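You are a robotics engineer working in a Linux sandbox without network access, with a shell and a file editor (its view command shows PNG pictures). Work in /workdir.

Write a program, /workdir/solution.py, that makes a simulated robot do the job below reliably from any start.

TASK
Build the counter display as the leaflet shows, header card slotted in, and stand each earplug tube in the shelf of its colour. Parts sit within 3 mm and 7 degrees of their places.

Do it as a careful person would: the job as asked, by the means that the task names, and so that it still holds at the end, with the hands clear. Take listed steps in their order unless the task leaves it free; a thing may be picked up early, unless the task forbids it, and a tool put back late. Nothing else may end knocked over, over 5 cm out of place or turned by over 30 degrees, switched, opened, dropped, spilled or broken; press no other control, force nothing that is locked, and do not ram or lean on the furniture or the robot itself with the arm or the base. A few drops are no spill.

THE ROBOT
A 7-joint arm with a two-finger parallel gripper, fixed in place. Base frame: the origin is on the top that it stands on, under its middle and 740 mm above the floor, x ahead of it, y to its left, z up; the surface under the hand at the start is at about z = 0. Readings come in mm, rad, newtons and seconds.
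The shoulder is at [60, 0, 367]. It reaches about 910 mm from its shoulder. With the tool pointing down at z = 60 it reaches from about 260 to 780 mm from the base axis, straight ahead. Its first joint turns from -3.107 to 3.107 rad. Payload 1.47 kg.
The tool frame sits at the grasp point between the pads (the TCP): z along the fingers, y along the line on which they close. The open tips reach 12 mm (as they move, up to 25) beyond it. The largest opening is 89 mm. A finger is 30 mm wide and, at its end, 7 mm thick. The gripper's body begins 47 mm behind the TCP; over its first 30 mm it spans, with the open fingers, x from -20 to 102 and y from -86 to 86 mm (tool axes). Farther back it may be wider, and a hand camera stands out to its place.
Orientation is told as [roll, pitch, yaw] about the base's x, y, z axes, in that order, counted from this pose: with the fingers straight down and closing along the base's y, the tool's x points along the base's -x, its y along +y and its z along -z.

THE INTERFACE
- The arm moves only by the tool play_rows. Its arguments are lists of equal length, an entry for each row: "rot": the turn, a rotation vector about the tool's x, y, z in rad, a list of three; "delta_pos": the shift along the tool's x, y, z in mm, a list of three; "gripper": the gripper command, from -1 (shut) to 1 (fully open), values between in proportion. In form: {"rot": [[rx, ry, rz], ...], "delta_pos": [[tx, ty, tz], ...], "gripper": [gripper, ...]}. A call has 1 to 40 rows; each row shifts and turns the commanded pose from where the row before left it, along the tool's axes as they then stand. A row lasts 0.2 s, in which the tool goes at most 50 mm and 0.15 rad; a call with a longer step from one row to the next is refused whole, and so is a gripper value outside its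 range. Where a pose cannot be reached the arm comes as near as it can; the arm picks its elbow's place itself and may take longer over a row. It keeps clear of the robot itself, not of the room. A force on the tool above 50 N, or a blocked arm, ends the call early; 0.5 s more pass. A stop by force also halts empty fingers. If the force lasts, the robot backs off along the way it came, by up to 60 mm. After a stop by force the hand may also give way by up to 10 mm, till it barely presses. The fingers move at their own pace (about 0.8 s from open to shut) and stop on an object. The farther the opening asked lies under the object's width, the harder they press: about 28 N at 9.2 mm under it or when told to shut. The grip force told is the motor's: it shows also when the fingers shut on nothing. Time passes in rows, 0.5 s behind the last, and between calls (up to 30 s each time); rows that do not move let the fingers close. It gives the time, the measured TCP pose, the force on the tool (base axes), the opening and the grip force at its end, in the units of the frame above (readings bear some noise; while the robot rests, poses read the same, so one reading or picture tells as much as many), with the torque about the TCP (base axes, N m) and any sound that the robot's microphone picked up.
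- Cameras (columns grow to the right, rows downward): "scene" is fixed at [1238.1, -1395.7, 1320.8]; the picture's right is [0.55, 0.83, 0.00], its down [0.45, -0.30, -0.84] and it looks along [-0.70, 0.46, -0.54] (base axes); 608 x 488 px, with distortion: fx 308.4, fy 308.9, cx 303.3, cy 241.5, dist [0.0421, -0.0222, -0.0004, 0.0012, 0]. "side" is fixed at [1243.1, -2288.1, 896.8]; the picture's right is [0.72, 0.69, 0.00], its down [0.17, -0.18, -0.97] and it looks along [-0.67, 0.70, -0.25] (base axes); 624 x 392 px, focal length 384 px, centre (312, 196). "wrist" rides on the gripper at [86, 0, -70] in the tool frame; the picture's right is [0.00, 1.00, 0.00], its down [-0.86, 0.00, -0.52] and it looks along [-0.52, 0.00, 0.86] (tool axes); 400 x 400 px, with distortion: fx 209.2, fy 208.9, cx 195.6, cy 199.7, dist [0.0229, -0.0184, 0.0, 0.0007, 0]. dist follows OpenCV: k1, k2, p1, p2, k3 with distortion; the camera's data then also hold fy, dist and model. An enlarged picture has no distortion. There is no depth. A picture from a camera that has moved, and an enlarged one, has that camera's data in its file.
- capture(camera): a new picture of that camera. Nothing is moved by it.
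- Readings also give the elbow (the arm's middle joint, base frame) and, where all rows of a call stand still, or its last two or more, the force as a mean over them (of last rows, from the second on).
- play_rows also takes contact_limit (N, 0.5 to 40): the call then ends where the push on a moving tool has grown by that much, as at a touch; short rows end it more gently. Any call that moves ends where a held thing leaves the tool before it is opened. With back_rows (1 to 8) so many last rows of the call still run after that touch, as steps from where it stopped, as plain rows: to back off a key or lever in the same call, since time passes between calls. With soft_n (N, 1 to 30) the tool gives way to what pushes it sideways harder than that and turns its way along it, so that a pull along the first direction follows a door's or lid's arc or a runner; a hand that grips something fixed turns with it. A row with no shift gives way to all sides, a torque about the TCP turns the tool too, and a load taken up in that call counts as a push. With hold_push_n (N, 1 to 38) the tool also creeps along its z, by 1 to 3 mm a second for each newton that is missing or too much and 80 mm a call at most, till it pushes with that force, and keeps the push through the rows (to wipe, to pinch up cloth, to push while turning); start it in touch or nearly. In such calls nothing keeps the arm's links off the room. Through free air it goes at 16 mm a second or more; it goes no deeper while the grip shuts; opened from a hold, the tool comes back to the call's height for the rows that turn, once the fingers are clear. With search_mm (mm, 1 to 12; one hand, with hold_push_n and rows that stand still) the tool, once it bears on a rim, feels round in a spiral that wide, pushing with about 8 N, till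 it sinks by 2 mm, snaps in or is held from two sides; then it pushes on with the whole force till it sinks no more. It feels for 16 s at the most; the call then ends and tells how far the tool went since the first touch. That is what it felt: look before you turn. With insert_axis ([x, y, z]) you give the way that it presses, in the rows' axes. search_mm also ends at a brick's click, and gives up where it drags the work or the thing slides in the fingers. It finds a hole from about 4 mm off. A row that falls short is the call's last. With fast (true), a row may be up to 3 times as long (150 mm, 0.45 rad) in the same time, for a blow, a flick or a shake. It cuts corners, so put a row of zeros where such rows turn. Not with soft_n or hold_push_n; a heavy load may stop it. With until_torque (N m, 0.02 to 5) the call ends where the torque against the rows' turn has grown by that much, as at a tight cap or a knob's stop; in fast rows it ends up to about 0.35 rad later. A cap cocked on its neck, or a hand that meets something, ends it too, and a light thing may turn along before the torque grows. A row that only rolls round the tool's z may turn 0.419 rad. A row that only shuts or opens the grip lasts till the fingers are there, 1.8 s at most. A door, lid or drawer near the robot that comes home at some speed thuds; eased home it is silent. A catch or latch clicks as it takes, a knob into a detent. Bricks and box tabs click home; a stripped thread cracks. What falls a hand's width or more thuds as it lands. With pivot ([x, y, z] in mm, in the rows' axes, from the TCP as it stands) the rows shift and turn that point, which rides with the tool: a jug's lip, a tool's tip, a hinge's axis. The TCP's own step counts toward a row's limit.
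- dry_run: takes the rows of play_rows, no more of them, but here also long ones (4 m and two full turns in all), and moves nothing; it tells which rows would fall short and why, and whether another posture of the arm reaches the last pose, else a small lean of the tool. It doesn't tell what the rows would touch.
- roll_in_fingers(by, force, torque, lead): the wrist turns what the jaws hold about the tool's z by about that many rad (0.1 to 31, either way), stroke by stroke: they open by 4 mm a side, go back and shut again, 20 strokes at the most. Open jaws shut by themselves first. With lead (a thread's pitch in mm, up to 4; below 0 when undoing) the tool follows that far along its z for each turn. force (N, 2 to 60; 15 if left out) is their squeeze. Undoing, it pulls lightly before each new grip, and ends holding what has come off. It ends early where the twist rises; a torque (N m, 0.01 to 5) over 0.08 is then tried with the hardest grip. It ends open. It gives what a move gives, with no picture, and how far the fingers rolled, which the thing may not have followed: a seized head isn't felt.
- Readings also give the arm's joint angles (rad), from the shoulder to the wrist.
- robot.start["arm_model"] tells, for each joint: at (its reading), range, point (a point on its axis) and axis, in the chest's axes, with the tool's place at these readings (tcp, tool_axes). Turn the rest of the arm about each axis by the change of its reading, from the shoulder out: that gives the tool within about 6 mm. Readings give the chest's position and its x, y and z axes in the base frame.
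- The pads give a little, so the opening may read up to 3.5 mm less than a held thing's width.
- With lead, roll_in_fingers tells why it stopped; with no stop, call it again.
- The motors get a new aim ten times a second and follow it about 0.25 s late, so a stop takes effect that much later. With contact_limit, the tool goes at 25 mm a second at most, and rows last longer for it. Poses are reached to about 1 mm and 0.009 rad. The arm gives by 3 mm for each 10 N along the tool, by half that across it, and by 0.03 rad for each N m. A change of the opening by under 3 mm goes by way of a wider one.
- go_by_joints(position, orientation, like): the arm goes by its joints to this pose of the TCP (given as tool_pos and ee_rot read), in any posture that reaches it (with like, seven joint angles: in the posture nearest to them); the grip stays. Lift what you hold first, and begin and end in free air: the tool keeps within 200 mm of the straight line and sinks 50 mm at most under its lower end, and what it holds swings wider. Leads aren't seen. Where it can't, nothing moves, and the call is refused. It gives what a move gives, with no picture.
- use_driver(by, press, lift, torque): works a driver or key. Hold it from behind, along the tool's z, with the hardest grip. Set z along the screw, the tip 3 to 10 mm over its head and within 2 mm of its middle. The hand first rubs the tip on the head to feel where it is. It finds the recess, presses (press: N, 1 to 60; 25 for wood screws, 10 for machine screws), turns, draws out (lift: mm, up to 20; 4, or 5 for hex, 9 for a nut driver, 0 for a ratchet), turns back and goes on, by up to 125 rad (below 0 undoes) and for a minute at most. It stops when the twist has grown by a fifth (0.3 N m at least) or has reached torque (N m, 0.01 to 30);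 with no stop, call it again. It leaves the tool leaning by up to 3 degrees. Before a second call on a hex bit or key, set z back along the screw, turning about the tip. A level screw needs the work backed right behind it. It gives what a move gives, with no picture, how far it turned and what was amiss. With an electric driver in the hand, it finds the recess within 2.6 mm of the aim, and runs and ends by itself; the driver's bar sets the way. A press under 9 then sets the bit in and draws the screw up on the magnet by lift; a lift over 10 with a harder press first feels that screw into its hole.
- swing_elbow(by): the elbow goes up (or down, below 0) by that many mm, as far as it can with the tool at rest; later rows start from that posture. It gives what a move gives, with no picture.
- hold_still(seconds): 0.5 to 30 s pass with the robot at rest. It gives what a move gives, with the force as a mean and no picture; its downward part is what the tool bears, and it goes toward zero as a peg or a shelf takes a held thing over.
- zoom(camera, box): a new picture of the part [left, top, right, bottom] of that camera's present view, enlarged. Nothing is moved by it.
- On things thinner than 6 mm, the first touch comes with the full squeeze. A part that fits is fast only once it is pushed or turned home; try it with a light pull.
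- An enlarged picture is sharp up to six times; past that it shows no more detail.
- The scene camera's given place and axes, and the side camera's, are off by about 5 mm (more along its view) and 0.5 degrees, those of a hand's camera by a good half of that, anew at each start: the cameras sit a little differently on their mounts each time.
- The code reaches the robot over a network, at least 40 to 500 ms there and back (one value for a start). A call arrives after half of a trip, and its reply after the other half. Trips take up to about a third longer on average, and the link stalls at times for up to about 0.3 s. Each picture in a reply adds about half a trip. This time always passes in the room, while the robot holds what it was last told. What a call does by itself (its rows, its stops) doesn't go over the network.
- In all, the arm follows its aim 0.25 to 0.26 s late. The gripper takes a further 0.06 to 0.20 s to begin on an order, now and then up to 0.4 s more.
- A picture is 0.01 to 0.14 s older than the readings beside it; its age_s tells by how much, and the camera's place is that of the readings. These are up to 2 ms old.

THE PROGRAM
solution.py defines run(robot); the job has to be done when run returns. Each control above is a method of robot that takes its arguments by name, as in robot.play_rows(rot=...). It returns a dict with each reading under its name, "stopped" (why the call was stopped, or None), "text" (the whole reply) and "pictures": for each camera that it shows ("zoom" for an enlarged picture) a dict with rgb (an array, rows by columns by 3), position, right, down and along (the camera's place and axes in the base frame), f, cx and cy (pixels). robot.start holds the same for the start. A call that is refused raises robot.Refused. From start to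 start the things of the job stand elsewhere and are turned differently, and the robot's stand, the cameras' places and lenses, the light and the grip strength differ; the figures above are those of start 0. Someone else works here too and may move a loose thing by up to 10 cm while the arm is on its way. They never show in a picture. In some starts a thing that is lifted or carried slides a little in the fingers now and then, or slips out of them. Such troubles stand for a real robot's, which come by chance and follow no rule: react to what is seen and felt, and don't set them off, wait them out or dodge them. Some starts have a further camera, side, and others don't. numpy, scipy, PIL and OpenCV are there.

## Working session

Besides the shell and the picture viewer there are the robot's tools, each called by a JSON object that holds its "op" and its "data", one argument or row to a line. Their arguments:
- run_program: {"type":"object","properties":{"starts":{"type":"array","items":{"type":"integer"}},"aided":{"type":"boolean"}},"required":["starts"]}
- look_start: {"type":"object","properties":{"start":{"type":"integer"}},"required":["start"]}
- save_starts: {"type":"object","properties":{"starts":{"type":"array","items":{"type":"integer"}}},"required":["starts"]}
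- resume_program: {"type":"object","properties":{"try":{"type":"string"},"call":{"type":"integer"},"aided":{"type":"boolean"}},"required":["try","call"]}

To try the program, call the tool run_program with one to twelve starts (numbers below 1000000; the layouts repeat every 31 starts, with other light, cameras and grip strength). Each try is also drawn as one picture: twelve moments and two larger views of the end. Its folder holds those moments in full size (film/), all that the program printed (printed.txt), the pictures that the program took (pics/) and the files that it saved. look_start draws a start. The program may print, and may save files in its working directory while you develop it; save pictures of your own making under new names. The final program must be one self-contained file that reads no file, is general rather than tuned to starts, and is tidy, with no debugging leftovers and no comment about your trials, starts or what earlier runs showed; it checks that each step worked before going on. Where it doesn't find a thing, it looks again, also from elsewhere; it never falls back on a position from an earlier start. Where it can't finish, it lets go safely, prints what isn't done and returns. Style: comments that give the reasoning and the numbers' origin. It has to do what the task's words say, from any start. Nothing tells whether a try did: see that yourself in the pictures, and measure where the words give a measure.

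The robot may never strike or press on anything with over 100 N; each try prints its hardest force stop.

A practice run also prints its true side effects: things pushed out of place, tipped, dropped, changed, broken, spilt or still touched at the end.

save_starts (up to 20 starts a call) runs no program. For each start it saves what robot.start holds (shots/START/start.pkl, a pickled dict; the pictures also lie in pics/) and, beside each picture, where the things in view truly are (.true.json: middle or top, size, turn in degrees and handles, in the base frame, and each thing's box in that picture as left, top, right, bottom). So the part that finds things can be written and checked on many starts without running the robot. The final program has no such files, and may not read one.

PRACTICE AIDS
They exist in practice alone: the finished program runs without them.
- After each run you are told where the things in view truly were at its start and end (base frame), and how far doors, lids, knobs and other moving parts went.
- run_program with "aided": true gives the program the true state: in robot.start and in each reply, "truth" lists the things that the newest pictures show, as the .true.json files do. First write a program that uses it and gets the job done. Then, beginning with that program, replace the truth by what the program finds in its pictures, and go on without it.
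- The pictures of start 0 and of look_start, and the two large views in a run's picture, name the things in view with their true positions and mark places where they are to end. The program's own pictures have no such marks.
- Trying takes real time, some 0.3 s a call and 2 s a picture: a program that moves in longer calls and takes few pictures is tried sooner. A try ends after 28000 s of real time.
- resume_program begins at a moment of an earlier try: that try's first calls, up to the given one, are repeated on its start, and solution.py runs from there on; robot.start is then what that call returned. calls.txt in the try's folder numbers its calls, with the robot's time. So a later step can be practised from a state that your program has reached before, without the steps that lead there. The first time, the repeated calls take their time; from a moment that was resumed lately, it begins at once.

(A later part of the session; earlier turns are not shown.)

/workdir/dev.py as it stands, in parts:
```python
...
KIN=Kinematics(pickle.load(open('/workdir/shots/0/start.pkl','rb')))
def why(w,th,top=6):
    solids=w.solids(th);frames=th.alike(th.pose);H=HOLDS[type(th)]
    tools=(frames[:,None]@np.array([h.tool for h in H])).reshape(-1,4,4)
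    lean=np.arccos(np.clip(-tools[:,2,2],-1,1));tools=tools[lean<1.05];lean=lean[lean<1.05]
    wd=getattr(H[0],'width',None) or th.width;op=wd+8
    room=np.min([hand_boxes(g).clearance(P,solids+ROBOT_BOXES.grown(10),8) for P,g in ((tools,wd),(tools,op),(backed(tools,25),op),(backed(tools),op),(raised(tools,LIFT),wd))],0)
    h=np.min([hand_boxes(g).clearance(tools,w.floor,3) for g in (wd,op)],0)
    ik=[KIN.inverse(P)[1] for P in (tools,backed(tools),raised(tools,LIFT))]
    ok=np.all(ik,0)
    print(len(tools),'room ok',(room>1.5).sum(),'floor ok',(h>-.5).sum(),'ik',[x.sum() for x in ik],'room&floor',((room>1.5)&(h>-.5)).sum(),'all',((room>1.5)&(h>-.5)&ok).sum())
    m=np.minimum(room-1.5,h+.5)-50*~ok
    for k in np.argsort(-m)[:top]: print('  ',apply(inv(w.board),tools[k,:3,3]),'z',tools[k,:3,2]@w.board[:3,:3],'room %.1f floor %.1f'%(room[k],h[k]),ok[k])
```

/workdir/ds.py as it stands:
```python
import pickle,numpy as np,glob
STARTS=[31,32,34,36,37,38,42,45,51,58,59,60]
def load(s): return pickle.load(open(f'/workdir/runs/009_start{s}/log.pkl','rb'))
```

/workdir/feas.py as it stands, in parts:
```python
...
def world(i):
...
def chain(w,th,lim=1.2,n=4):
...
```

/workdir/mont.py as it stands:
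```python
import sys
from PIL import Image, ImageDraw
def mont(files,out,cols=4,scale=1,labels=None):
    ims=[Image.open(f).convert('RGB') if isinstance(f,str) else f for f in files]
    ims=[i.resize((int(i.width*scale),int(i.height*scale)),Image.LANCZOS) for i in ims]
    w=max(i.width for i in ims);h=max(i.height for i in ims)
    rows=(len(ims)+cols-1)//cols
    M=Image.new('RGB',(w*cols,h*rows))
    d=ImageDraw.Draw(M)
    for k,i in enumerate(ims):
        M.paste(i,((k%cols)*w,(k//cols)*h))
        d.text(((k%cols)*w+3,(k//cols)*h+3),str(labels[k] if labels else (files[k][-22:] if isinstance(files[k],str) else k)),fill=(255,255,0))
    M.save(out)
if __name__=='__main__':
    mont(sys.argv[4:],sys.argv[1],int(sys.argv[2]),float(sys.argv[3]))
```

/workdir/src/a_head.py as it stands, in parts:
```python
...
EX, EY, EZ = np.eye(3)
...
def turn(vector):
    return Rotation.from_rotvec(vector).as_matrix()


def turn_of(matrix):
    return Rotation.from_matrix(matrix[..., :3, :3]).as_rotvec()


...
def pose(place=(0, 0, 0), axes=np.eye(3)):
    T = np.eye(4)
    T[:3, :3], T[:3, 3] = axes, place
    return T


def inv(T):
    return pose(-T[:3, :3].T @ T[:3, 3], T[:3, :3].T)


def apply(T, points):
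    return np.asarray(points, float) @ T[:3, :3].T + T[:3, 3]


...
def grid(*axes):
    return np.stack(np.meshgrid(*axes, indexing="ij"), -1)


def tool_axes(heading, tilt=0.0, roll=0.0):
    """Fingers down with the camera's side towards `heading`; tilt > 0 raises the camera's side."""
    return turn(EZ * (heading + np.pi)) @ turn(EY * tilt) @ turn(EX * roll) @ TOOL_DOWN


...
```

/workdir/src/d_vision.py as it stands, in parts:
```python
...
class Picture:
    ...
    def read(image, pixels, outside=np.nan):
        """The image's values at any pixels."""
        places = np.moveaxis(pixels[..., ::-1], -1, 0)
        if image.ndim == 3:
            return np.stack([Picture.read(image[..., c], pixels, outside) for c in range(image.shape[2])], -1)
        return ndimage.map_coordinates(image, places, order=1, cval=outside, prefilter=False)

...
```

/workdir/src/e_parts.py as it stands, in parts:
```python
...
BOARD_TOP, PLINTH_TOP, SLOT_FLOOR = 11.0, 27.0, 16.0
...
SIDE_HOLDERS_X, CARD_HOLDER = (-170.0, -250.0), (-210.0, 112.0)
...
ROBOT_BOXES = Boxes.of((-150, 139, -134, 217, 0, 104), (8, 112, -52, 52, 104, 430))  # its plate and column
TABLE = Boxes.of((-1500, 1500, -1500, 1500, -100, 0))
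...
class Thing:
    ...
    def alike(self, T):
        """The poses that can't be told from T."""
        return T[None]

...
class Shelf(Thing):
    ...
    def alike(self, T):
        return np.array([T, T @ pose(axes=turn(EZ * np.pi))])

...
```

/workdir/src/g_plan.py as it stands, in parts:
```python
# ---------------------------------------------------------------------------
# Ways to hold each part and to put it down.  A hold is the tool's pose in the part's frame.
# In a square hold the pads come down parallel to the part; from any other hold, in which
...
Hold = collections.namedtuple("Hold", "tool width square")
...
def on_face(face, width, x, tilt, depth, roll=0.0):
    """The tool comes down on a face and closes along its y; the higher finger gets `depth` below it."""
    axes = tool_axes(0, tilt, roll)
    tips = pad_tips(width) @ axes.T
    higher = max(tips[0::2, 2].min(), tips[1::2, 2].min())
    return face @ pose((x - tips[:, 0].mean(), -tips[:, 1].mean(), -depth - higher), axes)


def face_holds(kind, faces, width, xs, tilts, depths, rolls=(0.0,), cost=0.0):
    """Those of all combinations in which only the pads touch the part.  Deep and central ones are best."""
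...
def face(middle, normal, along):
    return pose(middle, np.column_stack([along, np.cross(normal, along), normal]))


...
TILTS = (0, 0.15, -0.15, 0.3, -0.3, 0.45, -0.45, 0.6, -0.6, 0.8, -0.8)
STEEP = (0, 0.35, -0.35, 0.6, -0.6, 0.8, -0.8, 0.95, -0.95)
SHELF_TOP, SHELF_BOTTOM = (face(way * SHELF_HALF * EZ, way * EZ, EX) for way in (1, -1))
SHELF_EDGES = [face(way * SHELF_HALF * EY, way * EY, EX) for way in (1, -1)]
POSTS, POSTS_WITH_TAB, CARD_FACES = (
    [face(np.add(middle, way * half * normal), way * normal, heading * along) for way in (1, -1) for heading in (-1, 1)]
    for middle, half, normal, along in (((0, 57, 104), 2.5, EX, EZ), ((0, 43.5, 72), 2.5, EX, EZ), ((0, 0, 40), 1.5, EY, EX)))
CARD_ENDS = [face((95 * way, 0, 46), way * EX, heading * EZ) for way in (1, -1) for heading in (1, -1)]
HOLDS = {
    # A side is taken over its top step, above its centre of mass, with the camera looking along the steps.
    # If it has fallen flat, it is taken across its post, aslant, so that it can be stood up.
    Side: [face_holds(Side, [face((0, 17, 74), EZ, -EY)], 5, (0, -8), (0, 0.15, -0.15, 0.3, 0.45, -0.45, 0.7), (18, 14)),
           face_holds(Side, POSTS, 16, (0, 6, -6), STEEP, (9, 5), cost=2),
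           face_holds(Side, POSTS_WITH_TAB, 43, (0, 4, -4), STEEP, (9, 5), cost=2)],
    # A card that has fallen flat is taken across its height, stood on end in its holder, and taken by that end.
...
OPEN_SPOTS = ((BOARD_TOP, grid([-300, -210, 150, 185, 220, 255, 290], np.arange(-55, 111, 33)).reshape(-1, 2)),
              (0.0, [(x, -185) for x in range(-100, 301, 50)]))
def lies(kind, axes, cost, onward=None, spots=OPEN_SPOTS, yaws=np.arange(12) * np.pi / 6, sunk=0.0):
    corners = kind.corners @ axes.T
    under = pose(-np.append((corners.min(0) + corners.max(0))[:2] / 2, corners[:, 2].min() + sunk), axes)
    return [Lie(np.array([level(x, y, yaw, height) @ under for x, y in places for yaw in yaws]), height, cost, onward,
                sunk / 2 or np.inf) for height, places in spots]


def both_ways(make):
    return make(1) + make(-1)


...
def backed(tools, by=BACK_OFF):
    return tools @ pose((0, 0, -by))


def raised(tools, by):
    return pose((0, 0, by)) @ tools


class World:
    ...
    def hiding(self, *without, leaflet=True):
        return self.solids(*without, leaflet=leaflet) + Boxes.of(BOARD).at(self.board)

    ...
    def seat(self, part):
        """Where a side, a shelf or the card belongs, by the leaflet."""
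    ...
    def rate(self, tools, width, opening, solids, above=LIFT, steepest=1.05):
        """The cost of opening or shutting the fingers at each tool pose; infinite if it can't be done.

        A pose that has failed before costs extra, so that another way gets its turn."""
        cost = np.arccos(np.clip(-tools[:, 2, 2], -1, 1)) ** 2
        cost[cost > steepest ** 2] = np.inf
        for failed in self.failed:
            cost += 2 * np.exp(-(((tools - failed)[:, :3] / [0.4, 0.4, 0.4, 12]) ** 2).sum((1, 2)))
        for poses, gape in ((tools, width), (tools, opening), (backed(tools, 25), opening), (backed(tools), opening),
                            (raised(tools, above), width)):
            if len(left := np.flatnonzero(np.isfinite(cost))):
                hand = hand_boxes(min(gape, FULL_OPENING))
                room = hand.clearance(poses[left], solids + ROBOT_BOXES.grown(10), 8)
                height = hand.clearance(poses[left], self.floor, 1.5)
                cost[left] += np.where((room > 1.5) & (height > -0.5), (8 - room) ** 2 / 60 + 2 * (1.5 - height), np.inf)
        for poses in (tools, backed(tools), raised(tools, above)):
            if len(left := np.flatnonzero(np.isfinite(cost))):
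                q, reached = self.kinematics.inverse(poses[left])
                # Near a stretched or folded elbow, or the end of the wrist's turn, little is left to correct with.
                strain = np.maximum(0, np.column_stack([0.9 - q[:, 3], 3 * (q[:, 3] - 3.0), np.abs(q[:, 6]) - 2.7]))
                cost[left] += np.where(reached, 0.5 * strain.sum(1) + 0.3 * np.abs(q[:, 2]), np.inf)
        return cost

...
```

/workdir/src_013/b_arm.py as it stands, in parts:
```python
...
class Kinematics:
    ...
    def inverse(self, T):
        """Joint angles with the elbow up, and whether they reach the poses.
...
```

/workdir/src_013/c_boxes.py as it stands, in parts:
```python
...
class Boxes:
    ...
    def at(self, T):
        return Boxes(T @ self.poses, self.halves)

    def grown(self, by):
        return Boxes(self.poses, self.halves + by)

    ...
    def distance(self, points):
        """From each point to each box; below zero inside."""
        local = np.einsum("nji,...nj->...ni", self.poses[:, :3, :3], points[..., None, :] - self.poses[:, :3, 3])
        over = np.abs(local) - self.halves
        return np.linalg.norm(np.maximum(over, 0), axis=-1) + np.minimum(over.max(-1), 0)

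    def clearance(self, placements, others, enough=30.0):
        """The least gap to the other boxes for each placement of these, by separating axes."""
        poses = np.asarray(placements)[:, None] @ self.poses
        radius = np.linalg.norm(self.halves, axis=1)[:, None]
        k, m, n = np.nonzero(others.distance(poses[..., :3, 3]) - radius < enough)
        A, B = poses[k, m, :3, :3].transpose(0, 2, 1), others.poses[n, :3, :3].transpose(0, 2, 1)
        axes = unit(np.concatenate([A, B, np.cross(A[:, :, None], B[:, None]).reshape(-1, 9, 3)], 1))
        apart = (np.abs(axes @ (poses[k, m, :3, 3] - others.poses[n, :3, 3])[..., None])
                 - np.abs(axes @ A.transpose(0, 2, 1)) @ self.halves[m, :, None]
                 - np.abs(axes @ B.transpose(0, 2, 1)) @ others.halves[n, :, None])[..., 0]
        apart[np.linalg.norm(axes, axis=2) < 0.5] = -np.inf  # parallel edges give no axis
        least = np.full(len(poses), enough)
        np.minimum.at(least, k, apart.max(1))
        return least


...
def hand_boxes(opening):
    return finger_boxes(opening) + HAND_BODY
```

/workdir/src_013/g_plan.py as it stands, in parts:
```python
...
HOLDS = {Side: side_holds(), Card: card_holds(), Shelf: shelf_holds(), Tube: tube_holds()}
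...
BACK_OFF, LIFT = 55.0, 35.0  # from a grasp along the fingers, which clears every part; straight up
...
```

```bash
cd /workdir && cat > t.py <<'E'
from feas import *
def drop(w,th,axes,xy):
    T=pose(apply(w.board,(*xy,60)),w.board[:3,:3]@axes)@pose(-th.marks.mean(0))
    zs=np.arange(0,-62,-.25);P=np.array([raised(T,z) for z in zs])
    S=w.hiding(th)+TABLE
    c=th.boxes.clearance(P,S,5)
    if c[0]<0: return None
    T=P[np.flatnonzero(c>-.01)[-1] if (c>-.01).all() else np.argmax(c<=-.01)-1]
    return T if apply(T,th.corners)[:,2].min()<28 else None
kind=sys.argv[1];rng=np.random.default_rng(int(sys.argv[2]));ok=0;N=int(sys.argv[3])
for n in range(N):
    i=rng.integers(31);w=world(i)
    k={'side':rng.integers(2),'shelf':2+rng.integers(3),'card':5}[kind]
    if any(t.pose is None for t in w.parts): continue
    for p in w.parts[:k]: p.pose=w.seat(p);p.placed=True
    th=w.parts[k];c=apply(inv(w.board),apply(th.pose,th.marks.mean(0)))[:2];T=None
    while T is None:
        way=rng.choice([-1,1]);yaw=rng.normal(0,.5)
        if kind=='side': axes=turn(EY*way*np.pi/2);xy=c+(way*50,0)+rng.normal(0,20,2)
        elif kind=='card': axes=turn(EX*way*np.pi/2);xy=c+(0,-way*50)+rng.normal(0,20,2)
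        else: axes=turn(EX*rng.choice([1,2,2,3])*np.pi/2);xy=c+rng.normal(0,25,2);yaw+=turn_of(inv(w.board)@th.pose)[2]
        T=drop(w,th,turn(EZ*yaw)@axes,xy)
    th.pose=T;o,good=chain(w,th,0,5);ok+=good
    print(i,k,np.round(xy),f'z{apply(T,th.marks.mean(0))[2]:.0f} y{yaw:.1f}',np.round(T[2,:3]),' | '.join(x.replace(str(th),'') for x in o),flush=True)
print(ok,N)
E
(timeout 570 python3 t.py side 1 16 > v/f0.txt & (timeout 300 python3 t.py shelf 1 8; timeout 260 python3 t.py card 1 8) > v/f1.txt; wait; cat v/f0.txt v/f1.txt)
```

```text
14 1 [-226.   37.] z23 y0.2 [-1.  0.  0.] NONE  [-266.   11.   23.]
26 0 [-108.   20.] z29 y-0.2 [-1.  0.  0.] NONE  [-155.   12.   28.]
11 0 [-79.  32.] z29 y-0.2 [-1.  0.  0.] NONE  [-125.   21.   29.]
13 0 [-117.   21.] z29 y-0.8 [-1.  0.  0.] NONE  [-160.   40.   29.]
23 1 [-219.   17.] z23 y-0.0 [-1.  0.  0.] NONE  [-263.   -0.   23.]
20 1 [-188.   37.] z29 y-0.3 [-1.  0.  0.]  [-108 55 50] l0.80 c4.7 o29>F [-97 57 132] l0.77 0s
23 1 [-300.   -6.] z23 y0.5 [1. 0. 0.] NONE  [-253.   -4.   23.]
26 1 [-220.   -3.] z23 y0.1 [-1.  0.  0.] NONE  [-260.  -28.   23.]
0 1 [-285.  -14.] z23 y0.1 [1. 0. 0.] NONE  [-240.  -28.   23.]
6 1 [-330.  -30.] z23 y0.8 [1. 0. 0.] NONE  [-286.  -14.   23.]
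18 0 [-58.   5.] z29 y-1.2 [-1.  0.  0.] NONE  [-90.  39.  29.]
28 1 [-190.   39.] z29 y-0.6 [-1.  0.  0.]  [-106 28 49] l0.95 c5.6 o24>F [-95 57 134] l0.62 0s
11 0 [-90.  19.] z29 y0.1 [-1.  0.  0.] NONE  [-132.   -3.   29.]
14 1 [-302.   42.] z23 y-0.1 [1. 0. 0.]  [-377 87 44] l0.80 c4.0 o29>F [-53 57 138] l0.77 0s
14 1 [-304.  -15.] z23 y-0.1 [1. 0. 0.]  [-383 34 45] l0.80 c4.1 o29>F [-53 57 144] l0.77 0s
25 1 [-160.  -13.] z29 y-0.2 [-1.  0.  0.]  [-108 0 48] l0.95 c5.1 o56>F [-94 44 107] l0.62 0s
5 16
14 4 [ 332. -167.] z16 y3.3 [ 0. -1. -0.]  [ 303 -171 38] l0.00 c14.2 o28>S [320 92 47] l0.97 4s |  [290 110 38] l0.00 c0.0 o47>F [ 0 30 117] l0.00 1s
29 4 [305. -26.] z18 y-2.9 [ 0.  0. -1.]  [292 -30 46] l0.60 c13.4 o47>S [199 53 115] l0.97 7s |  [173 97 97] l0.77 c2.3 o47>F [ -4 30 121] l0.80 2s
25 4 [240. -39.] z27 y-0.1 [0. 1. 0.]  [263 -41 53] l0.30 c12.7 o28>S [283 140 45] l1.00 7s |  [290 110 38] l0.00 c0.0 o47>F [ 0 30 117] l0.00 1s
9 3 [324.  86.] z27 y0.5 [0. 1. 0.]  [324 86 49] l0.00 c14.2 o28>S [ 100 -203 36] l0.97 4s |  [ 100 -185 27] l0.00 c0.0 o47>F [ 0 -8 92] l0.00 1s
15 2 [221.  19.] z42 y-1.4 [0. 1. 0.]  [221 19 64] l0.00 c14.2 o28>S [ 100 -203 36] l0.97 2s |  [ 100 -185 27] l0.00 c0.0 o47>F [ 0 -46 67] l0.00 1s
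22 2 [399. -15.] z27 y-3.1 [ 0. -1. -0.]  [399 -15 49] l0.00 c14.4 o28>S [ 100 -203 36] l0.97 2s |  [ 100 -185 27] l0.00 c0.0 o47>F [ 0 -46 67] l0.00 1s
14 3 [239.  56.] z18 y0.3 [ 0.  0. -1.]  [226 52 46] l0.60 c13.5 o47>S [199 20 115] l0.97 5s |  [173 64 119] l0.77 c5.9 o47>S [272 110 42] l0.80 2s
1 2 [208.  28.] z18 y-0.6 [ 0.  0. -1.]  [198 38 43] l0.61 c15.1 o49>S [ 50 -211 104] l0.97 5s |  [ 50 -161 104] l0.97 c1.8 o47>F [ 14 -46 72] l0.60 1s
8 8
14 5 [-236.   80.] z24 y0.2 [0. 1. 0.] NONE  [-243.  120.   24.]
26 5 [-203.   68.] z24 y0.3 [0. 1. 0.] NONE  [-214.  106.   24.]
26 5 [-213.   52.] z24 y-0.4 [0. 1. 0.]  [-202 48 43] l0.95 c13.8 o89>S [-210 93 94] l0.62 0s |  [-255 112 120] l0.97 c1.8 o16>F [-14 57 179] l0.60 0s
3 5 [-226.  157.] z24 y-0.1 [ 0. -1.  0.]  [-261 162 44] l0.80 c14.9 o89>S [-210 92 142] l0.77 0s |  [-166 112 124] l0.77 c2.0 o16>F [-18 57 178] l0.80 0s
0 5 [-190.  108.] z24 y0.6 [ 0. -1.  0.]  [-163 128 39] l0.60 c13.2 o89>S [-210 96 140] l0.97 0s |  [-255 112 120] l0.97 c1.8 o16>F [ 14 57 179] l0.60 0s
2 5 [-208.   37.] z22 y0.1 [0. 1. 0.] NONE  [-211.   77.   22.]
14 5 [-212.   64.] z24 y-0.5 [0. 1. 0.] NONE  [-194.  100.   24.]
8 5 [-240.  160.] z24 y-0.2 [ 0. -1.  0.]  [-277 166 39] l0.95 c13.5 o89>S [-210 96 144] l0.62 0s |  [-166 112 124] l0.77 c2.0 o16>F [-18 57 178] l0.80 0s
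4 8
```

```bash
cd /workdir && python3 - <<'E'
s=open('dev.py').read()
s=s[:s.index('def why(')]+'''def why(w,th):
    solids=w.solids(th);frames=th.alike(th.pose)
    for H in HOLDS[type(th)]:
        tools=(frames[:,None]@H.tools).reshape(-1,4,4)
        lean=np.arccos(np.clip(-tools[:,2,2],-1,1));tools=tools[lean<1.05];lean=lean[lean<1.05]
        if not len(tools): continue
        wd=H.width;op=min(89,H.span+8)
        room=np.min([hand_boxes(g).clearance(P,solids+ROBOT_BOXES.grown(10),8) for P,g in ((tools,wd),(tools,op),(backed(tools,25),op),(backed(tools),op),(raised(tools,LIFT),wd))],0)
        h=np.min([hand_boxes(g).clearance(tools,w.floor,3) for g in (wd,op)],0)
        ok=np.all([w.kinematics.inverse(P)[1] for P in (tools,backed(tools),raised(tools,LIFT))],0)
        good=(room>1.5)&(h>-.5)&ok
        print('   w',wd,len(tools),'room',(room>1.5).sum(),'best %.1f'%room.max(),'floor',(h>-.5).sum(),'ik',ok.sum(),'room&floor',((room>1.5)&(h>-.5)).sum(),'all',good.sum(),np.unique(lean[good].round(2)))
'''
open('dev.py','w').write(s)
s=open('t.py').read()
s=s.replace("print(ok,N)","    if not good and th.pose is T: why(w,th)\nprint(ok,N)")
open('drops.py','w').write(s)
E
timeout 500 python3 drops.py side 1 13
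```

```text
14 1 [-226.   37.] z23 y0.2 [-1.  0.  0.] NONE  [-266.   11.   23.]
   w 16 64 room 0 best -14.0 floor 53 ik 64 room&floor 0 all 0 []
   w 43 22 room 0 best -19.0 floor 17 ik 22 room&floor 0 all 0 []
26 0 [-108.   20.] z29 y-0.2 [-1.  0.  0.] NONE  [-155.   12.   28.]
   w 16 64 room 0 best 0.0 floor 57 ik 64 room&floor 0 all 0 []
   w 43 22 room 0 best -1.0 floor 18 ik 22 room&floor 0 all 0 []
11 0 [-79.  32.] z29 y-0.2 [-1.  0.  0.] NONE  [-125.   21.   29.]
   w 16 64 room 0 best 0.0 floor 57 ik 64 room&floor 0 all 0 []
   w 43 22 room 0 best 0.0 floor 18 ik 22 room&floor 0 all 0 []
13 0 [-117.   21.] z29 y-0.8 [-1.  0.  0.] NONE  [-160.   40.   29.]
   w 16 64 room 0 best 0.0 floor 57 ik 64 room&floor 0 all 0 []
   w 43 22 room 0 best 0.0 floor 18 ik 22 room&floor 0 all 0 []
23 1 [-219.   17.] z23 y-0.0 [-1.  0.  0.] NONE  [-263.   -0.   23.]
   w 16 64 room 0 best -7.0 floor 53 ik 64 room&floor 0 all 0 []
   w 43 22 room 0 best 0.0 floor 17 ik 22 room&floor 0 all 0 []
20 1 [-188.   37.] z29 y-0.3 [-1.  0.  0.]  [-108 55 50] l0.80 c4.7 o29>F [-97 57 132] l0.77 0s
23 1 [-300.   -6.] z23 y0.5 [1. 0. 0.] NONE  [-253.   -4.   23.]
   w 16 64 room 2 best 6.0 floor 56 ik 58 room&floor 2 all 2 [0.8]
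   w 43 22 room 0 best -27.0 floor 18 ik 15 room&floor 0 all 0 []
26 1 [-220.   -3.] z23 y0.1 [-1.  0.  0.] NONE  [-260.  -28.   23.]
   w 16 64 room 0 best 0.0 floor 53 ik 63 room&floor 0 all 0 []
   w 43 22 room 0 best 0.0 floor 17 ik 22 room&floor 0 all 0 []
0 1 [-285.  -14.] z23 y0.1 [1. 0. 0.] NONE  [-240.  -28.   23.]
   w 16 64 room 0 best -9.0 floor 56 ik 56 room&floor 0 all 0 []
   w 43 22 room 0 best -34.0 floor 18 ik 15 room&floor 0 all 0 []
6 1 [-330.  -30.] z23 y0.8 [1. 0. 0.] NONE  [-286.  -14.   23.]
   w 16 64 room 10 best 8.0 floor 56 ik 44 room&floor 10 all 8 [0.35 0.6  0.8 ]
   w 43 22 room 1 best 3.0 floor 18 ik 16 room&floor 1 all 0 []
18 0 [-58.   5.] z29 y-1.2 [-1.  0.  0.] NONE  [-90.  39.  29.]
   w 16 64 room 0 best 0.0 floor 60 ik 64 room&floor 0 all 0 []
   w 43 22 room 0 best 0.0 floor 18 ik 22 room&floor 0 all 0 []
28 1 [-190.   39.] z29 y-0.6 [-1.  0.  0.]  [-106 28 49] l0.95 c5.6 o24>F [-95 57 134] l0.62 0s
11 0 [-90.  19.] z29 y0.1 [-1.  0.  0.] NONE  [-132.   -3.   29.]
   w 16 64 room 0 best 0.0 floor 57 ik 64 room&floor 0 all 0 []
   w 43 22 room 0 best 0.0 floor 18 ik 22 room&floor 0 all 0 []
2 13
```

```bash
cd /workdir && python3 - <<'E'
p='/workdir/src/g_plan.py';s=open(p).read()
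old=s[s.index("POSTS, POSTS_WITH_TAB, CARD_FACES = ("):s.index("CARD_ENDS =")]
new='''POSTS, THIRD_TABS, FIRST_TABS, SECOND_TABS, CARD_FACES = (
    [face(np.add(middle, way * half * normal), way * normal, heading * along) for way in (1, -1) for heading in (-1, 1)]
    for middle, half, normal, along in (((0, 57, 104), 2.5, EX, EZ), ((0, 43.5, 72), 2.5, EX, EZ), ((0, -46, 19), 2.5, EX, EY),
                                        ((0, -8, 31.5), 2.5, EX, EY), ((0, 0, 40), 1.5, EY, EX)))
'''
s=s.replace(old,new)
s=s.replace('''           face_holds(Side, POSTS_WITH_TAB, 43, (0, 4, -4), STEEP, (9, 5), cost=2)],''','''           face_holds(Side, THIRD_TABS, 43, (0, 4, -4), STEEP, (9, 5), cost=2),
           face_holds(Side, FIRST_TABS, 38, (0, 5, -5, 10, -10), TILTS[:9], (9, 5), cost=3),
           face_holds(Side, SECOND_TABS, 63, (0, 5, -5, 10, -10), TILTS[:9], (9, 5), cost=3)],''')
s=s.replace('''    # If it has fallen flat, it is taken across its post, aslant, so that it can be stood up.
''','''    # If it has fallen flat, it is taken across its post, aslant, so that it can be stood up; or, only
    # to bring it into the open, between its foot and a tab.
''')
s=s.replace('''                room = hand.clearance(poses[left], solids + ROBOT_BOXES.grown(10), 8)
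                height = hand.clearance(poses[left], self.floor, 1.5)
''','''                # The tips may just touch what is under them, but nothing beside them.
                room = hand.clearance(raised(poses[left], 2), solids + ROBOT_BOXES.grown(10), 8)
                height = hand.clearance(poses[left], self.floor + solids, 1.5)
''')
open(p,'w').write(s)
s=open('dev.py').read()
s=s.replace("hand_boxes(g).clearance(P,solids+ROBOT","hand_boxes(g).clearance(raised(P,2),solids+ROBOT").replace("clearance(tools,w.floor,3)","clearance(tools,w.floor+solids,3)")
open('dev.py','w').write(s)
s=open('drops.py').read()
s=s.replace("    th.pose=T;o,good","    for t in w.tubes:\n        if t.pose is not None and th.boxes.at(T).distance(t.pose[:3,3]).min()<70: t.pose=None\n    th.pose=T;o,good")
open('drops.py','w').write(s)
E
(timeout 570 python3 drops.py side 1 24 > v/f0.txt & (timeout 560 python3 drops.py card 1 16) > v/f1.txt; wait; cat v/f0.txt v/f1.txt)
```

```text
14 1 [-226.   37.] z23 y0.2 [-1.  0.  0.] NONE  [-266.   11.   23.]
   w 16 64 room 0 best -14.0 floor 0 ik 64 room&floor 0 all 0 []
   w 43 22 room 0 best -17.0 floor 0 ik 22 room&floor 0 all 0 []
   w 38 124 room 0 best 1.0 floor 35 ik 46 room&floor 0 all 0 []
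   w 63 128 room 12 best 4.0 floor 64 ik 99 room&floor 12 all 12 [0.15 0.3  0.45]
26 0 [-108.   20.] z29 y-0.2 [-1.  0.  0.] NONE  [-155.   12.   28.]
   w 16 64 room 0 best 1.0 floor 2 ik 64 room&floor 0 all 0 []
   w 43 22 room 0 best 0.0 floor 0 ik 22 room&floor 0 all 0 []
   w 38 124 room 78 best 6.0 floor 95 ik 76 room&floor 78 all 50 [0.   0.15 0.3  0.45 0.6 ]
   w 63 128 room 0 best 1.0 floor 6 ik 126 room&floor 0 all 0 []
11 0 [-79.  32.] z29 y-0.2 [-1.  0.  0.] NONE  [-125.   21.   29.]
   w 16 64 room 0 best 1.0 floor 10 ik 64 room&floor 0 all 0 []
   w 43 22 room 0 best 1.0 floor 2 ik 22 room&floor 0 all 0 []
   w 38 124 room 0 best 1.0 floor 29 ik 44 room&floor 0 all 0 []
   w 63 128 room 0 best 1.0 floor 44 ik 56 room&floor 0 all 0 []
13 0 [-117.   21.] z29 y-0.8 [-1.  0.  0.] NONE  [-160.   40.   29.]
   w 16 64 room 0 best 1.0 floor 10 ik 64 room&floor 0 all 0 []
   w 43 22 room 0 best 1.0 floor 2 ik 22 room&floor 0 all 0 []
   w 38 124 room 40 best 7.0 floor 58 ik 124 room&floor 40 all 40 [0.15 0.3  0.45 0.6 ]
   w 63 128 room 57 best 7.0 floor 69 ik 128 room&floor 57 all 57 [0.   0.15 0.3  0.45 0.6 ]
23 1 [-219.   17.] z23 y-0.0 [-1.  0.  0.] NONE  [-263.   -0.   23.]
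   w 16 64 room 0 best 0.0 floor 2 ik 64 room&floor 0 all 0 []
   w 43 22 room 0 best 1.0 floor 2 ik 22 room&floor 0 all 0 []
   w 38 124 room 0 best -5.0 floor 35 ik 120 room&floor 0 all 0 []
   w 63 128 room 0 best 1.0 floor 64 ik 113 room&floor 0 all 0 []
20 1 [-188.   37.] z29 y-0.3 [-1.  0.  0.]  [-108 55 50] l0.80 c4.5 o29>F [-97 57 132] l0.77 1s
23 1 [-300.   -6.] z23 y0.5 [1. 0. 0.] NONE  [-253.   -4.   23.]
   w 16 64 room 2 best 6.0 floor 10 ik 58 room&floor 2 all 2 [0.8]
   w 43 22 room 0 best -27.0 floor 0 ik 15 room&floor 0 all 0 []
   w 38 124 room 0 best -19.0 floor 0 ik 124 room&floor 0 all 0 []
   w 63 128 room 0 best -1.0 floor 10 ik 128 room&floor 0 all 0 []
26 1 [-220.   -3.] z23 y0.1 [-1.  0.  0.] NONE  [-260.  -28.   23.]
   w 16 64 room 0 best 0.0 floor 2 ik 63 room&floor 0 all 0 []
   w 43 22 room 0 best 1.0 floor 2 ik 22 room&floor 0 all 0 []
   w 38 124 room 0 best 1.0 floor 22 ik 34 room&floor 0 all 0 []
   w 63 128 room 0 best 1.0 floor 39 ik 49 room&floor 0 all 0 []
0 1 [-285.  -14.] z23 y0.1 [1. 0. 0.] NONE  [-240.  -28.   23.]
   w 16 64 room 0 best -9.0 floor 4 ik 56 room&floor 0 all 0 []
   w 43 22 room 0 best -32.0 floor 0 ik 15 room&floor 0 all 0 []
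   w 38 124 room 10 best 2.0 floor 84 ik 102 room&floor 10 all 8 [0.6]
   w 63 128 room 0 best -21.0 floor 0 ik 124 room&floor 0 all 0 []
6 1 [-330.  -30.] z23 y0.8 [1. 0. 0.]  [-307 -37 44] l0.30 c20.6 o76>S [309 138 35] l0.30 1s |  [211 87 40] l0.60 c11.7 o29>F [-48 57 140] l0.97 1s
18 0 [-58.   5.] z29 y-1.2 [-1.  0.  0.] NONE  [-90.  39.  29.]
   w 16 64 room 0 best 1.0 floor 10 ik 64 room&floor 0 all 0 []
   w 43 22 room 0 best 1.0 floor 2 ik 22 room&floor 0 all 0 []
   w 38 124 room 66 best 8.0 floor 99 ik 124 room&floor 66 all 66 [0.   0.15 0.3  0.45 0.6 ]
   w 63 128 room 0 best 1.0 floor 53 ik 128 room&floor 0 all 0 []
28 1 [-190.   39.] z29 y-0.6 [-1.  0.  0.]  [-136 33 52] l0.95 c4.7 o56>F [-98 44 107] l0.62 1s
11 0 [-90.  19.] z29 y0.1 [-1.  0.  0.] NONE  [-132.   -3.   29.]
   w 16 64 room 0 best 1.0 floor 10 ik 64 room&floor 0 all 0 []
   w 43 22 room 0 best 1.0 floor 2 ik 22 room&floor 0 all 0 []
   w 38 124 room 0 best 1.0 floor 27 ik 36 room&floor 0 all 0 []
   w 63 128 room 0 best 1.0 floor 33 ik 44 room&floor 0 all 0 []
14 1 [-302.   42.] z23 y-0.1 [1. 0. 0.]  [-377 87 44] l0.80 c4.0 o29>F [-53 57 138] l0.77 1s
14 1 [-304.  -15.] z23 y-0.1 [1. 0. 0.]  [-383 34 45] l0.80 c4.1 o29>F [-53 57 144] l0.77 0s
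25 1 [-160.  -13.] z29 y-0.2 [-1.  0.  0.]  [-108 0 48] l0.95 c4.9 o56>F [-94 44 107] l0.62 1s
16 1 [-304.   31.] z23 y0.0 [1. 0. 0.]  [-384 67 44] l0.80 c4.0 o29>F [-53 57 138] l0.77 1s
8 0 [-202.   62.] z25 y0.0 [1. 0. 0.] NONE  [-158.   44.   25.]
   w 16 64 room 0 best -8.0 floor 0 ik 64 room&floor 0 all 0 []
   w 43 22 room 0 best -15.0 floor 0 ik 22 room&floor 0 all 0 []
   w 38 124 room 37 best 3.0 floor 98 ik 117 room&floor 37 all 37 [0.   0.15 0.3  0.45]
   w 63 128 room 0 best -1.0 floor 0 ik 120 room&floor 0 all 0 []
4 0 [-69.  17.] z29 y0.2 [-1.  0.  0.] NONE  [-108.  -10.   29.]
   w 16 64 room 0 best 1.0 floor 10 ik 64 room&floor 0 all 0 []
   w 43 22 room 0 best 1.0 floor 2 ik 22 room&floor 0 all 0 []
   w 38 124 room 0 best 1.0 floor 50 ik 118 room&floor 0 all 0 []
   w 63 128 room 0 best 1.0 floor 48 ik 128 room&floor 0 all 0 []
17 0 [-115.   22.] z29 y0.6 [-1.  0.  0.] NONE  [-141.  -17.   29.]
   w 16 64 room 0 best 1.0 floor 12 ik 64 room&floor 0 all 0 []
   w 43 22 room 0 best 0.0 floor 0 ik 22 room&floor 0 all 0 []
   w 38 124 room 0 best 1.0 floor 50 ik 124 room&floor 0 all 0 []
   w 63 128 room 0 best 1.0 floor 48 ik 128 room&floor 0 all 0 []
4 1 [-256.   -9.] z23 y-0.7 [1. 0. 0.] NONE  [-235.  -51.   23.]
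   w 16 64 room 1 best 2.0 floor 6 ik 63 room&floor 1 all 0 []
   w 43 22 room 0 best 1.0 floor 2 ik 22 room&floor 0 all 0 []
   w 38 124 room 16 best 5.0 floor 34 ik 32 room&floor 16 all 16 [0.3  0.45 0.6 ]
   w 63 128 room 15 best 5.0 floor 40 ik 50 room&floor 15 all 14 [0.15 0.3  0.45 0.6 ]
11 0 [-146.    2.] z23 y0.8 [-1.  0.  0.] NONE  [-161.  -43.   23.]
   w 16 64 room 3 best 4.0 floor 4 ik 63 room&floor 3 all 3 [0.6]
   w 43 22 room 0 best -6.0 floor 0 ik 22 room&floor 0 all 0 []
   w 38 124 room 1 best 2.0 floor 4 ik 31 room&floor 1 all 1 [0.6]
   w 63 128 room 0 best 1.0 floor 24 ik 44 room&floor 0 all 0 []
5 0 [-150.   38.] z29 y-0.4 [-1.  0.  0.] NONE  [-197.   37.   28.]
   w 16 64 room 0 best 1.0 floor 2 ik 64 room&floor 0 all 0 []
   w 43 22 room 0 best 0.0 floor 0 ik 22 room&floor 0 all 0 []
   w 38 124 room 4 best 2.0 floor 24 ik 56 room&floor 4 all 0 []
   w 63 128 room 14 best 8.0 floor 21 ik 70 room&floor 14 all 14 [0.15 0.3  0.45]
0 0 [-121.   24.] z29 y0.1 [-1.  0.  0.] NONE  [-162.   -0.   28.]
   w 16 64 room 0 best 1.0 floor 2 ik 56 room&floor 0 all 0 []
   w 43 22 room 0 best 0.0 floor 0 ik 22 room&floor 0 all 0 []
   w 38 124 room 119 best 6.0 floor 121 ik 124 room&floor 119 all 119 [0.   0.15 0.3  0.45 0.6 ]
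   w 63 128 room 0 best 1.0 floor 6 ik 128 room&floor 0 all 0 []
7 24
14 5 [-236.   80.] z24 y0.2 [0. 1. 0.] NONE  [-243.  120.   24.]
   w 80 100 room 8 best 4.0 floor 23 ik 100 room&floor 8 all 8 [0.35 0.6  0.8 ]
26 5 [-203.   68.] z24 y0.3 [0. 1. 0.] NONE  [-214.  106.   24.]
   w 80 100 room 0 best 1.0 floor 10 ik 94 room&floor 0 all 0 []
26 5 [-213.   52.] z24 y-0.4 [0. 1. 0.]  [-202 48 39] l0.95 c13.6 o89>S [-210 96 94] l0.62 0s |  [-255 112 120] l0.97 c1.8 o16>F [-14 57 179] l0.60 0s
3 5 [-226.  157.] z24 y-0.1 [ 0. -1.  0.]  [-261 162 44] l0.80 c13.6 o89>S [-210 92 142] l0.77 0s |  [-166 112 124] l0.77 c2.0 o16>F [-18 57 178] l0.80 0s
0 5 [-190.  108.] z24 y0.6 [ 0. -1.  0.]  [-183 113 39] l0.60 c13.1 o89>S [-210 96 115] l0.97 0s |  [-255 112 120] l0.97 c1.8 o16>F [ 14 57 179] l0.60 0s
2 5 [-208.   37.] z22 y0.1 [0. 1. 0.] NONE  [-211.   77.   22.]
   w 80 100 room 30 best 8.0 floor 38 ik 97 room&floor 28 all 28 [0.   0.35 0.6  0.8 ]
14 5 [-212.   64.] z24 y-0.5 [0. 1. 0.]  [-201 58 43] l0.95 c16.8 o89>S [-210 93 94] l0.62 0s |  [-255 112 120] l0.97 c1.8 o16>F [-14 57 179] l0.60 0s
8 5 [-240.  160.] z24 y-0.2 [ 0. -1.  0.]  [-277 166 39] l0.95 c13.0 o89>S [-210 96 144] l0.62 0s |  [-166 112 124] l0.77 c2.0 o16>F [-18 57 178] l0.80 0s
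20 5 [-243.  138.] z24 y0.1 [ 0. -1.  0.]  [-255 137 39] l0.95 c12.9 o89>S [-210 96 119] l0.62 0s |  [-166 112 124] l0.77 c2.0 o16>F [-18 57 178] l0.80 0s
7 5 [-210.   71.] z24 y-0.3 [0. 1. 0.] NONE  [-197.  109.   24.]
   w 80 100 room 0 best 1.0 floor 5 ik 100 room&floor 0 all 0 []
25 5 [-212.   57.] z22 y0.1 [0. 1. 0.] NONE  [-217.   96.   22.]
   w 80 100 room 0 best 0.0 floor 7 ik 100 room&floor 0 all 0 []
5 5 [-240.   97.] z24 y-0.4 [0. 1. 0.]  [-274 113 39] l0.95 c13.1 o89>S [-210 96 144] l0.62 0s |  [-255 112 120] l0.97 c1.8 o16>F [-14 57 179] l0.60 0s
4 5 [-235.   74.] z24 y-0.5 [0. 1. 0.]  [-268 92 43] l0.95 c14.1 o89>S [-210 93 144] l0.62 0s |  [-255 112 120] l0.97 c1.8 o16>F [-14 57 179] l0.60 0s
5 5 [-199.  154.] z24 y-0.2 [ 0. -1.  0.] NONE  [-206.  114.   24.]
   w 80 100 room 0 best 0.0 floor 2 ik 100 room&floor 0 all 0 []
4 5 [-216.   43.] z22 y-0.4 [0. 1. 0.]  [-205 38 41] l0.95 c14.3 o89>S [-210 93 94] l0.62 0s |  [-255 112 120] l0.97 c1.8 o16>F [-14 57 179] l0.60 0s
11 5 [-231.  144.] z24 y-0.3 [ 0. -1.  0.]  [-267 155 39] l0.95 c13.1 o89>S [-210 96 144] l0.62 0s |  [-166 112 124] l0.77 c2.0 o16>F [-18 57 178] l0.80 0s
10 16
```

```bash
cd /workdir && sed -i 's/least = np.full(len(poses), enough)/least = np.full(len(poses), float(enough))/' src/c_boxes.py && sed -i 's/^    print(i,k,np.round/    if not good or len(o)>2: print(i,k,np.round/' drops.py && sed -i "s/        print('   w',wd,len(tools).*/        print('  w',wd,'room %.1f'%room.max(),((room>1.5)\&(h>-.5)).sum(),good.sum(),np.unique(lean[good].round(2)),end=';')\n    print()/" dev.py && (timeout 570 python3 drops.py side 1 30 > v/f0.txt & (timeout 560 python3 drops.py card 1 20) > v/f1.txt; wait; cat v/f0.txt v/f1.txt)
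```

```text
30 30
14 5 [-236.   80.] z24 y0.2 [0. 1. 0.] NONE  [-243.  120.   24.]
  w 80 room 5.2 36 36 [0.   0.35 0.6  0.8 ];
26 5 [-203.   68.] z24 y0.3 [0. 1. 0.] NONE  [-214.  106.   24.]
  w 80 room 1.8 26 26 [0.   0.35 0.6 ];
2 5 [-208.   37.] z22 y0.1 [0. 1. 0.] NONE  [-211.   77.   22.]
  w 80 room 8.0 37 37 [0.   0.35 0.6  0.8 ];
7 5 [-210.   71.] z24 y-0.3 [0. 1. 0.] NONE  [-197.  109.   24.]
  w 80 room 1.8 21 21 [0.   0.35 0.6 ];
5 5 [-199.  154.] z24 y-0.2 [ 0. -1.  0.] NONE  [-206.  114.   24.]
  w 80 room 1.6 6 6 [0.35 0.6 ];
12 5 [-196.   75.] z24 y0.1 [0. 1. 0.] NONE  [-201.  115.   24.]
  w 80 room 1.8 24 24 [0.   0.35 0.6 ];
9 5 [-213.   61.] z24 y-0.3 [0. 1. 0.] NONE  [-201.   99.   24.]
  w 80 room 2.6 22 22 [0.   0.35 0.6 ];
13 20
```

```bash
cd /workdir && sed -e 's/if not good and th.pose is T: why(w,th)/if not good and th.pose is T:\n        L=LIES[Card];print([len(p) for _,p,_ in w.spots(th,L)],[th.boxes.clearance(w.board@l.poses,LEAFLET_BOXES.at(w.leaflet),60) for l in L],[th.boxes.clearance(w.board@l.poses,ROBOT_BOXES,60) for l in L])/' drops.py > t.py && timeout 500 python3 t.py card 1 10
```

```text
14 5 [-236.   80.] z24 y0.2 [0. 1. 0.] NONE  [-243.  120.   24.]
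[2, 2] [array([60., 60.]), array([60., 60.])] [array([60., 60.]), array([60., 60.])]
26 5 [-203.   68.] z24 y0.3 [0. 1. 0.] NONE  [-214.  106.   24.]
[2, 2] [array([60., 60.]), array([60., 60.])] [array([60., 60.]), array([60., 60.])]
2 5 [-208.   37.] z22 y0.1 [0. 1. 0.] NONE  [-211.   77.   22.]
[2, 2] [array([60., 60.]), array([60., 60.])] [array([60., 60.]), array([60., 60.])]
7 5 [-210.   71.] z24 y-0.3 [0. 1. 0.] NONE  [-197.  109.   24.]
[2, 2] [array([60., 60.]), array([60., 60.])] [array([60., 60.]), array([60., 60.])]
6 10
```

```bash
cd /workdir && sed -e 's/if not good and th.pose is T: why(w,th)/if not good and th.pose is T:\n        H=HOLDS[Card][2];S=w.solids(th);c=w.grasp_costs(th,H,S)[1][0]\n        for h in np.flatnonzero(np.isfinite(c)\&(np.abs(H.tools[:,0,2])>.5))[:3]:\n            P=np.concatenate([w.board@l.poses for l in LIES[Card]])@H.tools[h];P=P[P[:,2,2]<0];print(round(c[h],1),P[:,2,2],P[:,2,0],hand_boxes(88).clearance(P,S,20),[w.kinematics.inverse(X)[1] for X in (P,backed(P),raised(P,35))],w.rate(P,80,88,S))/' drops.py > t.py && timeout 500 python3 t.py card 1 6
```

```text
14 5 [-236.   80.] z24 y0.2 [0. 1. 0.] NONE  [-243.  120.   24.]
7.8 [-0.56 -0.56] [-0.83 -0.83] [-46.99   6.15] [array([ True,  True]), array([ True, False]), array([ True,  True])] [inf inf]
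7.6 [-0.56 -0.56] [0.83 0.83] [-46.99   6.15] [array([ True,  True]), array([ True, False]), array([ True,  True])] [inf inf]
8.2 [-0.56 -0.56] [-0.83 -0.83] [-46.99   6.15] [array([ True,  True]), array([ True,  True]), array([ True,  True])] [inf inf]
26 5 [-203.   68.] z24 y0.3 [0. 1. 0.] NONE  [-214.  106.   24.]
7.6 [-0.56 -0.56] [0.83 0.83] [-50.62   6.15] [array([ True,  True]), array([ True, False]), array([ True,  True])] [inf inf]
8.2 [-0.56 -0.56] [-0.83 -0.83] [-67.     6.15] [array([ True,  True]), array([ True,  True]), array([ True,  True])] [inf inf]
8.0 [-0.56 -0.56] [0.83 0.83] [-29.99   6.15] [array([ True,  True]), array([ True, False]), array([ True,  True])] [inf inf]
2 5 [-208.   37.] z22 y0.1 [0. 1. 0.] NONE  [-211.   77.   22.]
2.4 [-0.56 -0.56] [0.83 0.83] [-48.48   8.84] [array([ True,  True]), array([ True, False]), array([ True,  True])] [inf inf]
2.8 [-0.56 -0.56] [0.83 0.83] [-50.62   6.15] [array([ True,  True]), array([ True, False]), array([ True,  True])] [inf inf]
3.4 [-0.56 -0.56] [-0.83 -0.83] [-67.     8.84] [array([ True,  True]), array([ True,  True]), array([ True,  True])] [inf inf]
3 6
```

```bash
cd /workdir && python3 - <<'E'
p='/workdir/src/g_plan.py';s=open(p).read()
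a=s.index("def both_ways(make)");b=s.index("# ---------------------------------------------------------------------------\n# What stands where")
s=s[:a]+'''def side_lies(way):
    onward = Hold(on_face(POSTS[1 - way], 16, 0, 0.8, 5), 16, True)
    return lies(Side, turn(-way * EY * np.pi / 2), 6, onward, OPEN_SPOTS + ((PLINTH_TOP, [(x, 0) for x in (-25, 0, 25)]),))


def card_lies(way):
    """On end in one of the holders, or flat."""
    on_end, onward = turn(way * EY * np.pi / 2), Hold(on_face(CARD_FACES[1 - way], 80, 0, 0.95, 3.2), 80, True)
    return (lies(Card, on_end, 5, None, [(23.0, [CARD_HOLDER])], (0, np.pi), 12)
            + lies(Card, on_end, 7, None, [(21.0, grid(SIDE_HOLDERS_X, (-25, 0, 25)).reshape(-1, 2))], (-np.pi / 2, np.pi / 2), 10)
            + lies(Card, turn(way * EX * np.pi / 2), 14, onward))


def shelf_lies(way):
    """A shelf on its edge is let go at a slant, so that it drops flat.  One on its face is turned over by way of its end."""
    onward = Hold(on_face(SHELF_TOP, 34, 0, way * 0.8, 12), 34, True)
    return lies(Shelf, turn(way * EX * 0.6), 4) + lies(Shelf, turn(way * EY * np.pi / 2), 5, onward)


def tube_lies(way):
    """Laid down so that a slanting grasp from its cap's end can stand it up."""
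    return lies(Tube, turn(way * EY * np.pi / 2), 5, Hold(pose((-22 * way, 0, 22), tool_axes(0, 0.7 * way)), 18, True))


LIES = {Side: side_lies(1) + side_lies(-1), Card: card_lies(1) + card_lies(-1),
        Shelf: lies(Shelf, np.eye(3), 0) + shelf_lies(1) + shelf_lies(-1)
        + lies(Shelf, turn(EX * np.pi), 12, Hold(on_face(SHELF_BOTTOM, 34, 0, 0.8, 13), 34, True)),
        Tube: lies(Tube, np.eye(3), 0) + tube_lies(1) + tube_lies(-1)}

'''+s[b:]
open(p,'w').write(s)
E
(timeout 570 python3 drops.py shelf 2 16 > v/f0.txt & (timeout 560 python3 drops.py card 1 24) > v/f1.txt; wait; cat v/f0.txt v/f1.txt)
```

```text
16 16
14 5 [-236.   80.] z24 y0.2 [0. 1. 0.]  [-269 75 44] l0.60 c16.1 o89>S [-150 0 140] l0.97 0s |  [-170 -6 195] l0.00 c11.2 o16>S [-216 112 195] l0.00 1s |  [-255 112 120] l0.97 c1.8 o16>F [-14 57 179] l0.60 0s
26 5 [-203.   68.] z24 y0.3 [0. 1. 0.]  [-211 65 44] l0.60 c20.7 o89>S [-230 0 115] l0.97 1s |  [-250 -6 195] l0.00 c11.2 o16>S [-216 112 195] l0.00 1s |  [-255 112 120] l0.97 c1.8 o16>F [-14 57 179] l0.60 0s
2 5 [-208.   37.] z22 y0.1 [0. 1. 0.]  [-217 37 38] l0.60 c15.4 o89>S [-234 0 115] l0.97 1s |  [-250 -6 195] l0.00 c11.2 o16>S [-216 112 195] l0.00 1s |  [-255 112 120] l0.97 c1.8 o16>F [-14 57 179] l0.60 0s
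7 5 [-210.   71.] z24 y-0.3 [0. 1. 0.]  [-218 74 44] l0.60 c20.7 o89>S [-230 0 115] l0.97 1s |  [-250 -6 195] l0.00 c11.2 o16>S [-216 112 195] l0.00 1s |  [-255 112 120] l0.97 c1.8 o16>F [-14 57 179] l0.60 0s
5 5 [-199.  154.] z24 y-0.2 [ 0. -1.  0.]  [-166 148 44] l0.60 c21.0 o89>S [-230 0 140] l0.97 0s |  [-250 -6 195] l0.00 c11.2 o16>S [-216 112 195] l0.00 1s |  [-255 112 120] l0.97 c1.8 o16>F [ 14 57 179] l0.60 0s
16 5 [-214.  155.] z24 y-0.2 [ 0. -1.  0.]  [-181 148 44] l0.60 c22.5 o89>S [-230 25 140] l0.97 0s |  [-250 19 195] l0.00 c11.2 o16>S [-216 112 195] l0.00 1s |  [-255 112 120] l0.97 c1.8 o16>F [ 14 57 179] l0.60 0s
4 5 [-201.  157.] z24 y0.0 [ 0. -1.  0.] NONE  [-200.  117.   24.]
  w 80 room 1.4 0 0 [];
23 24
```

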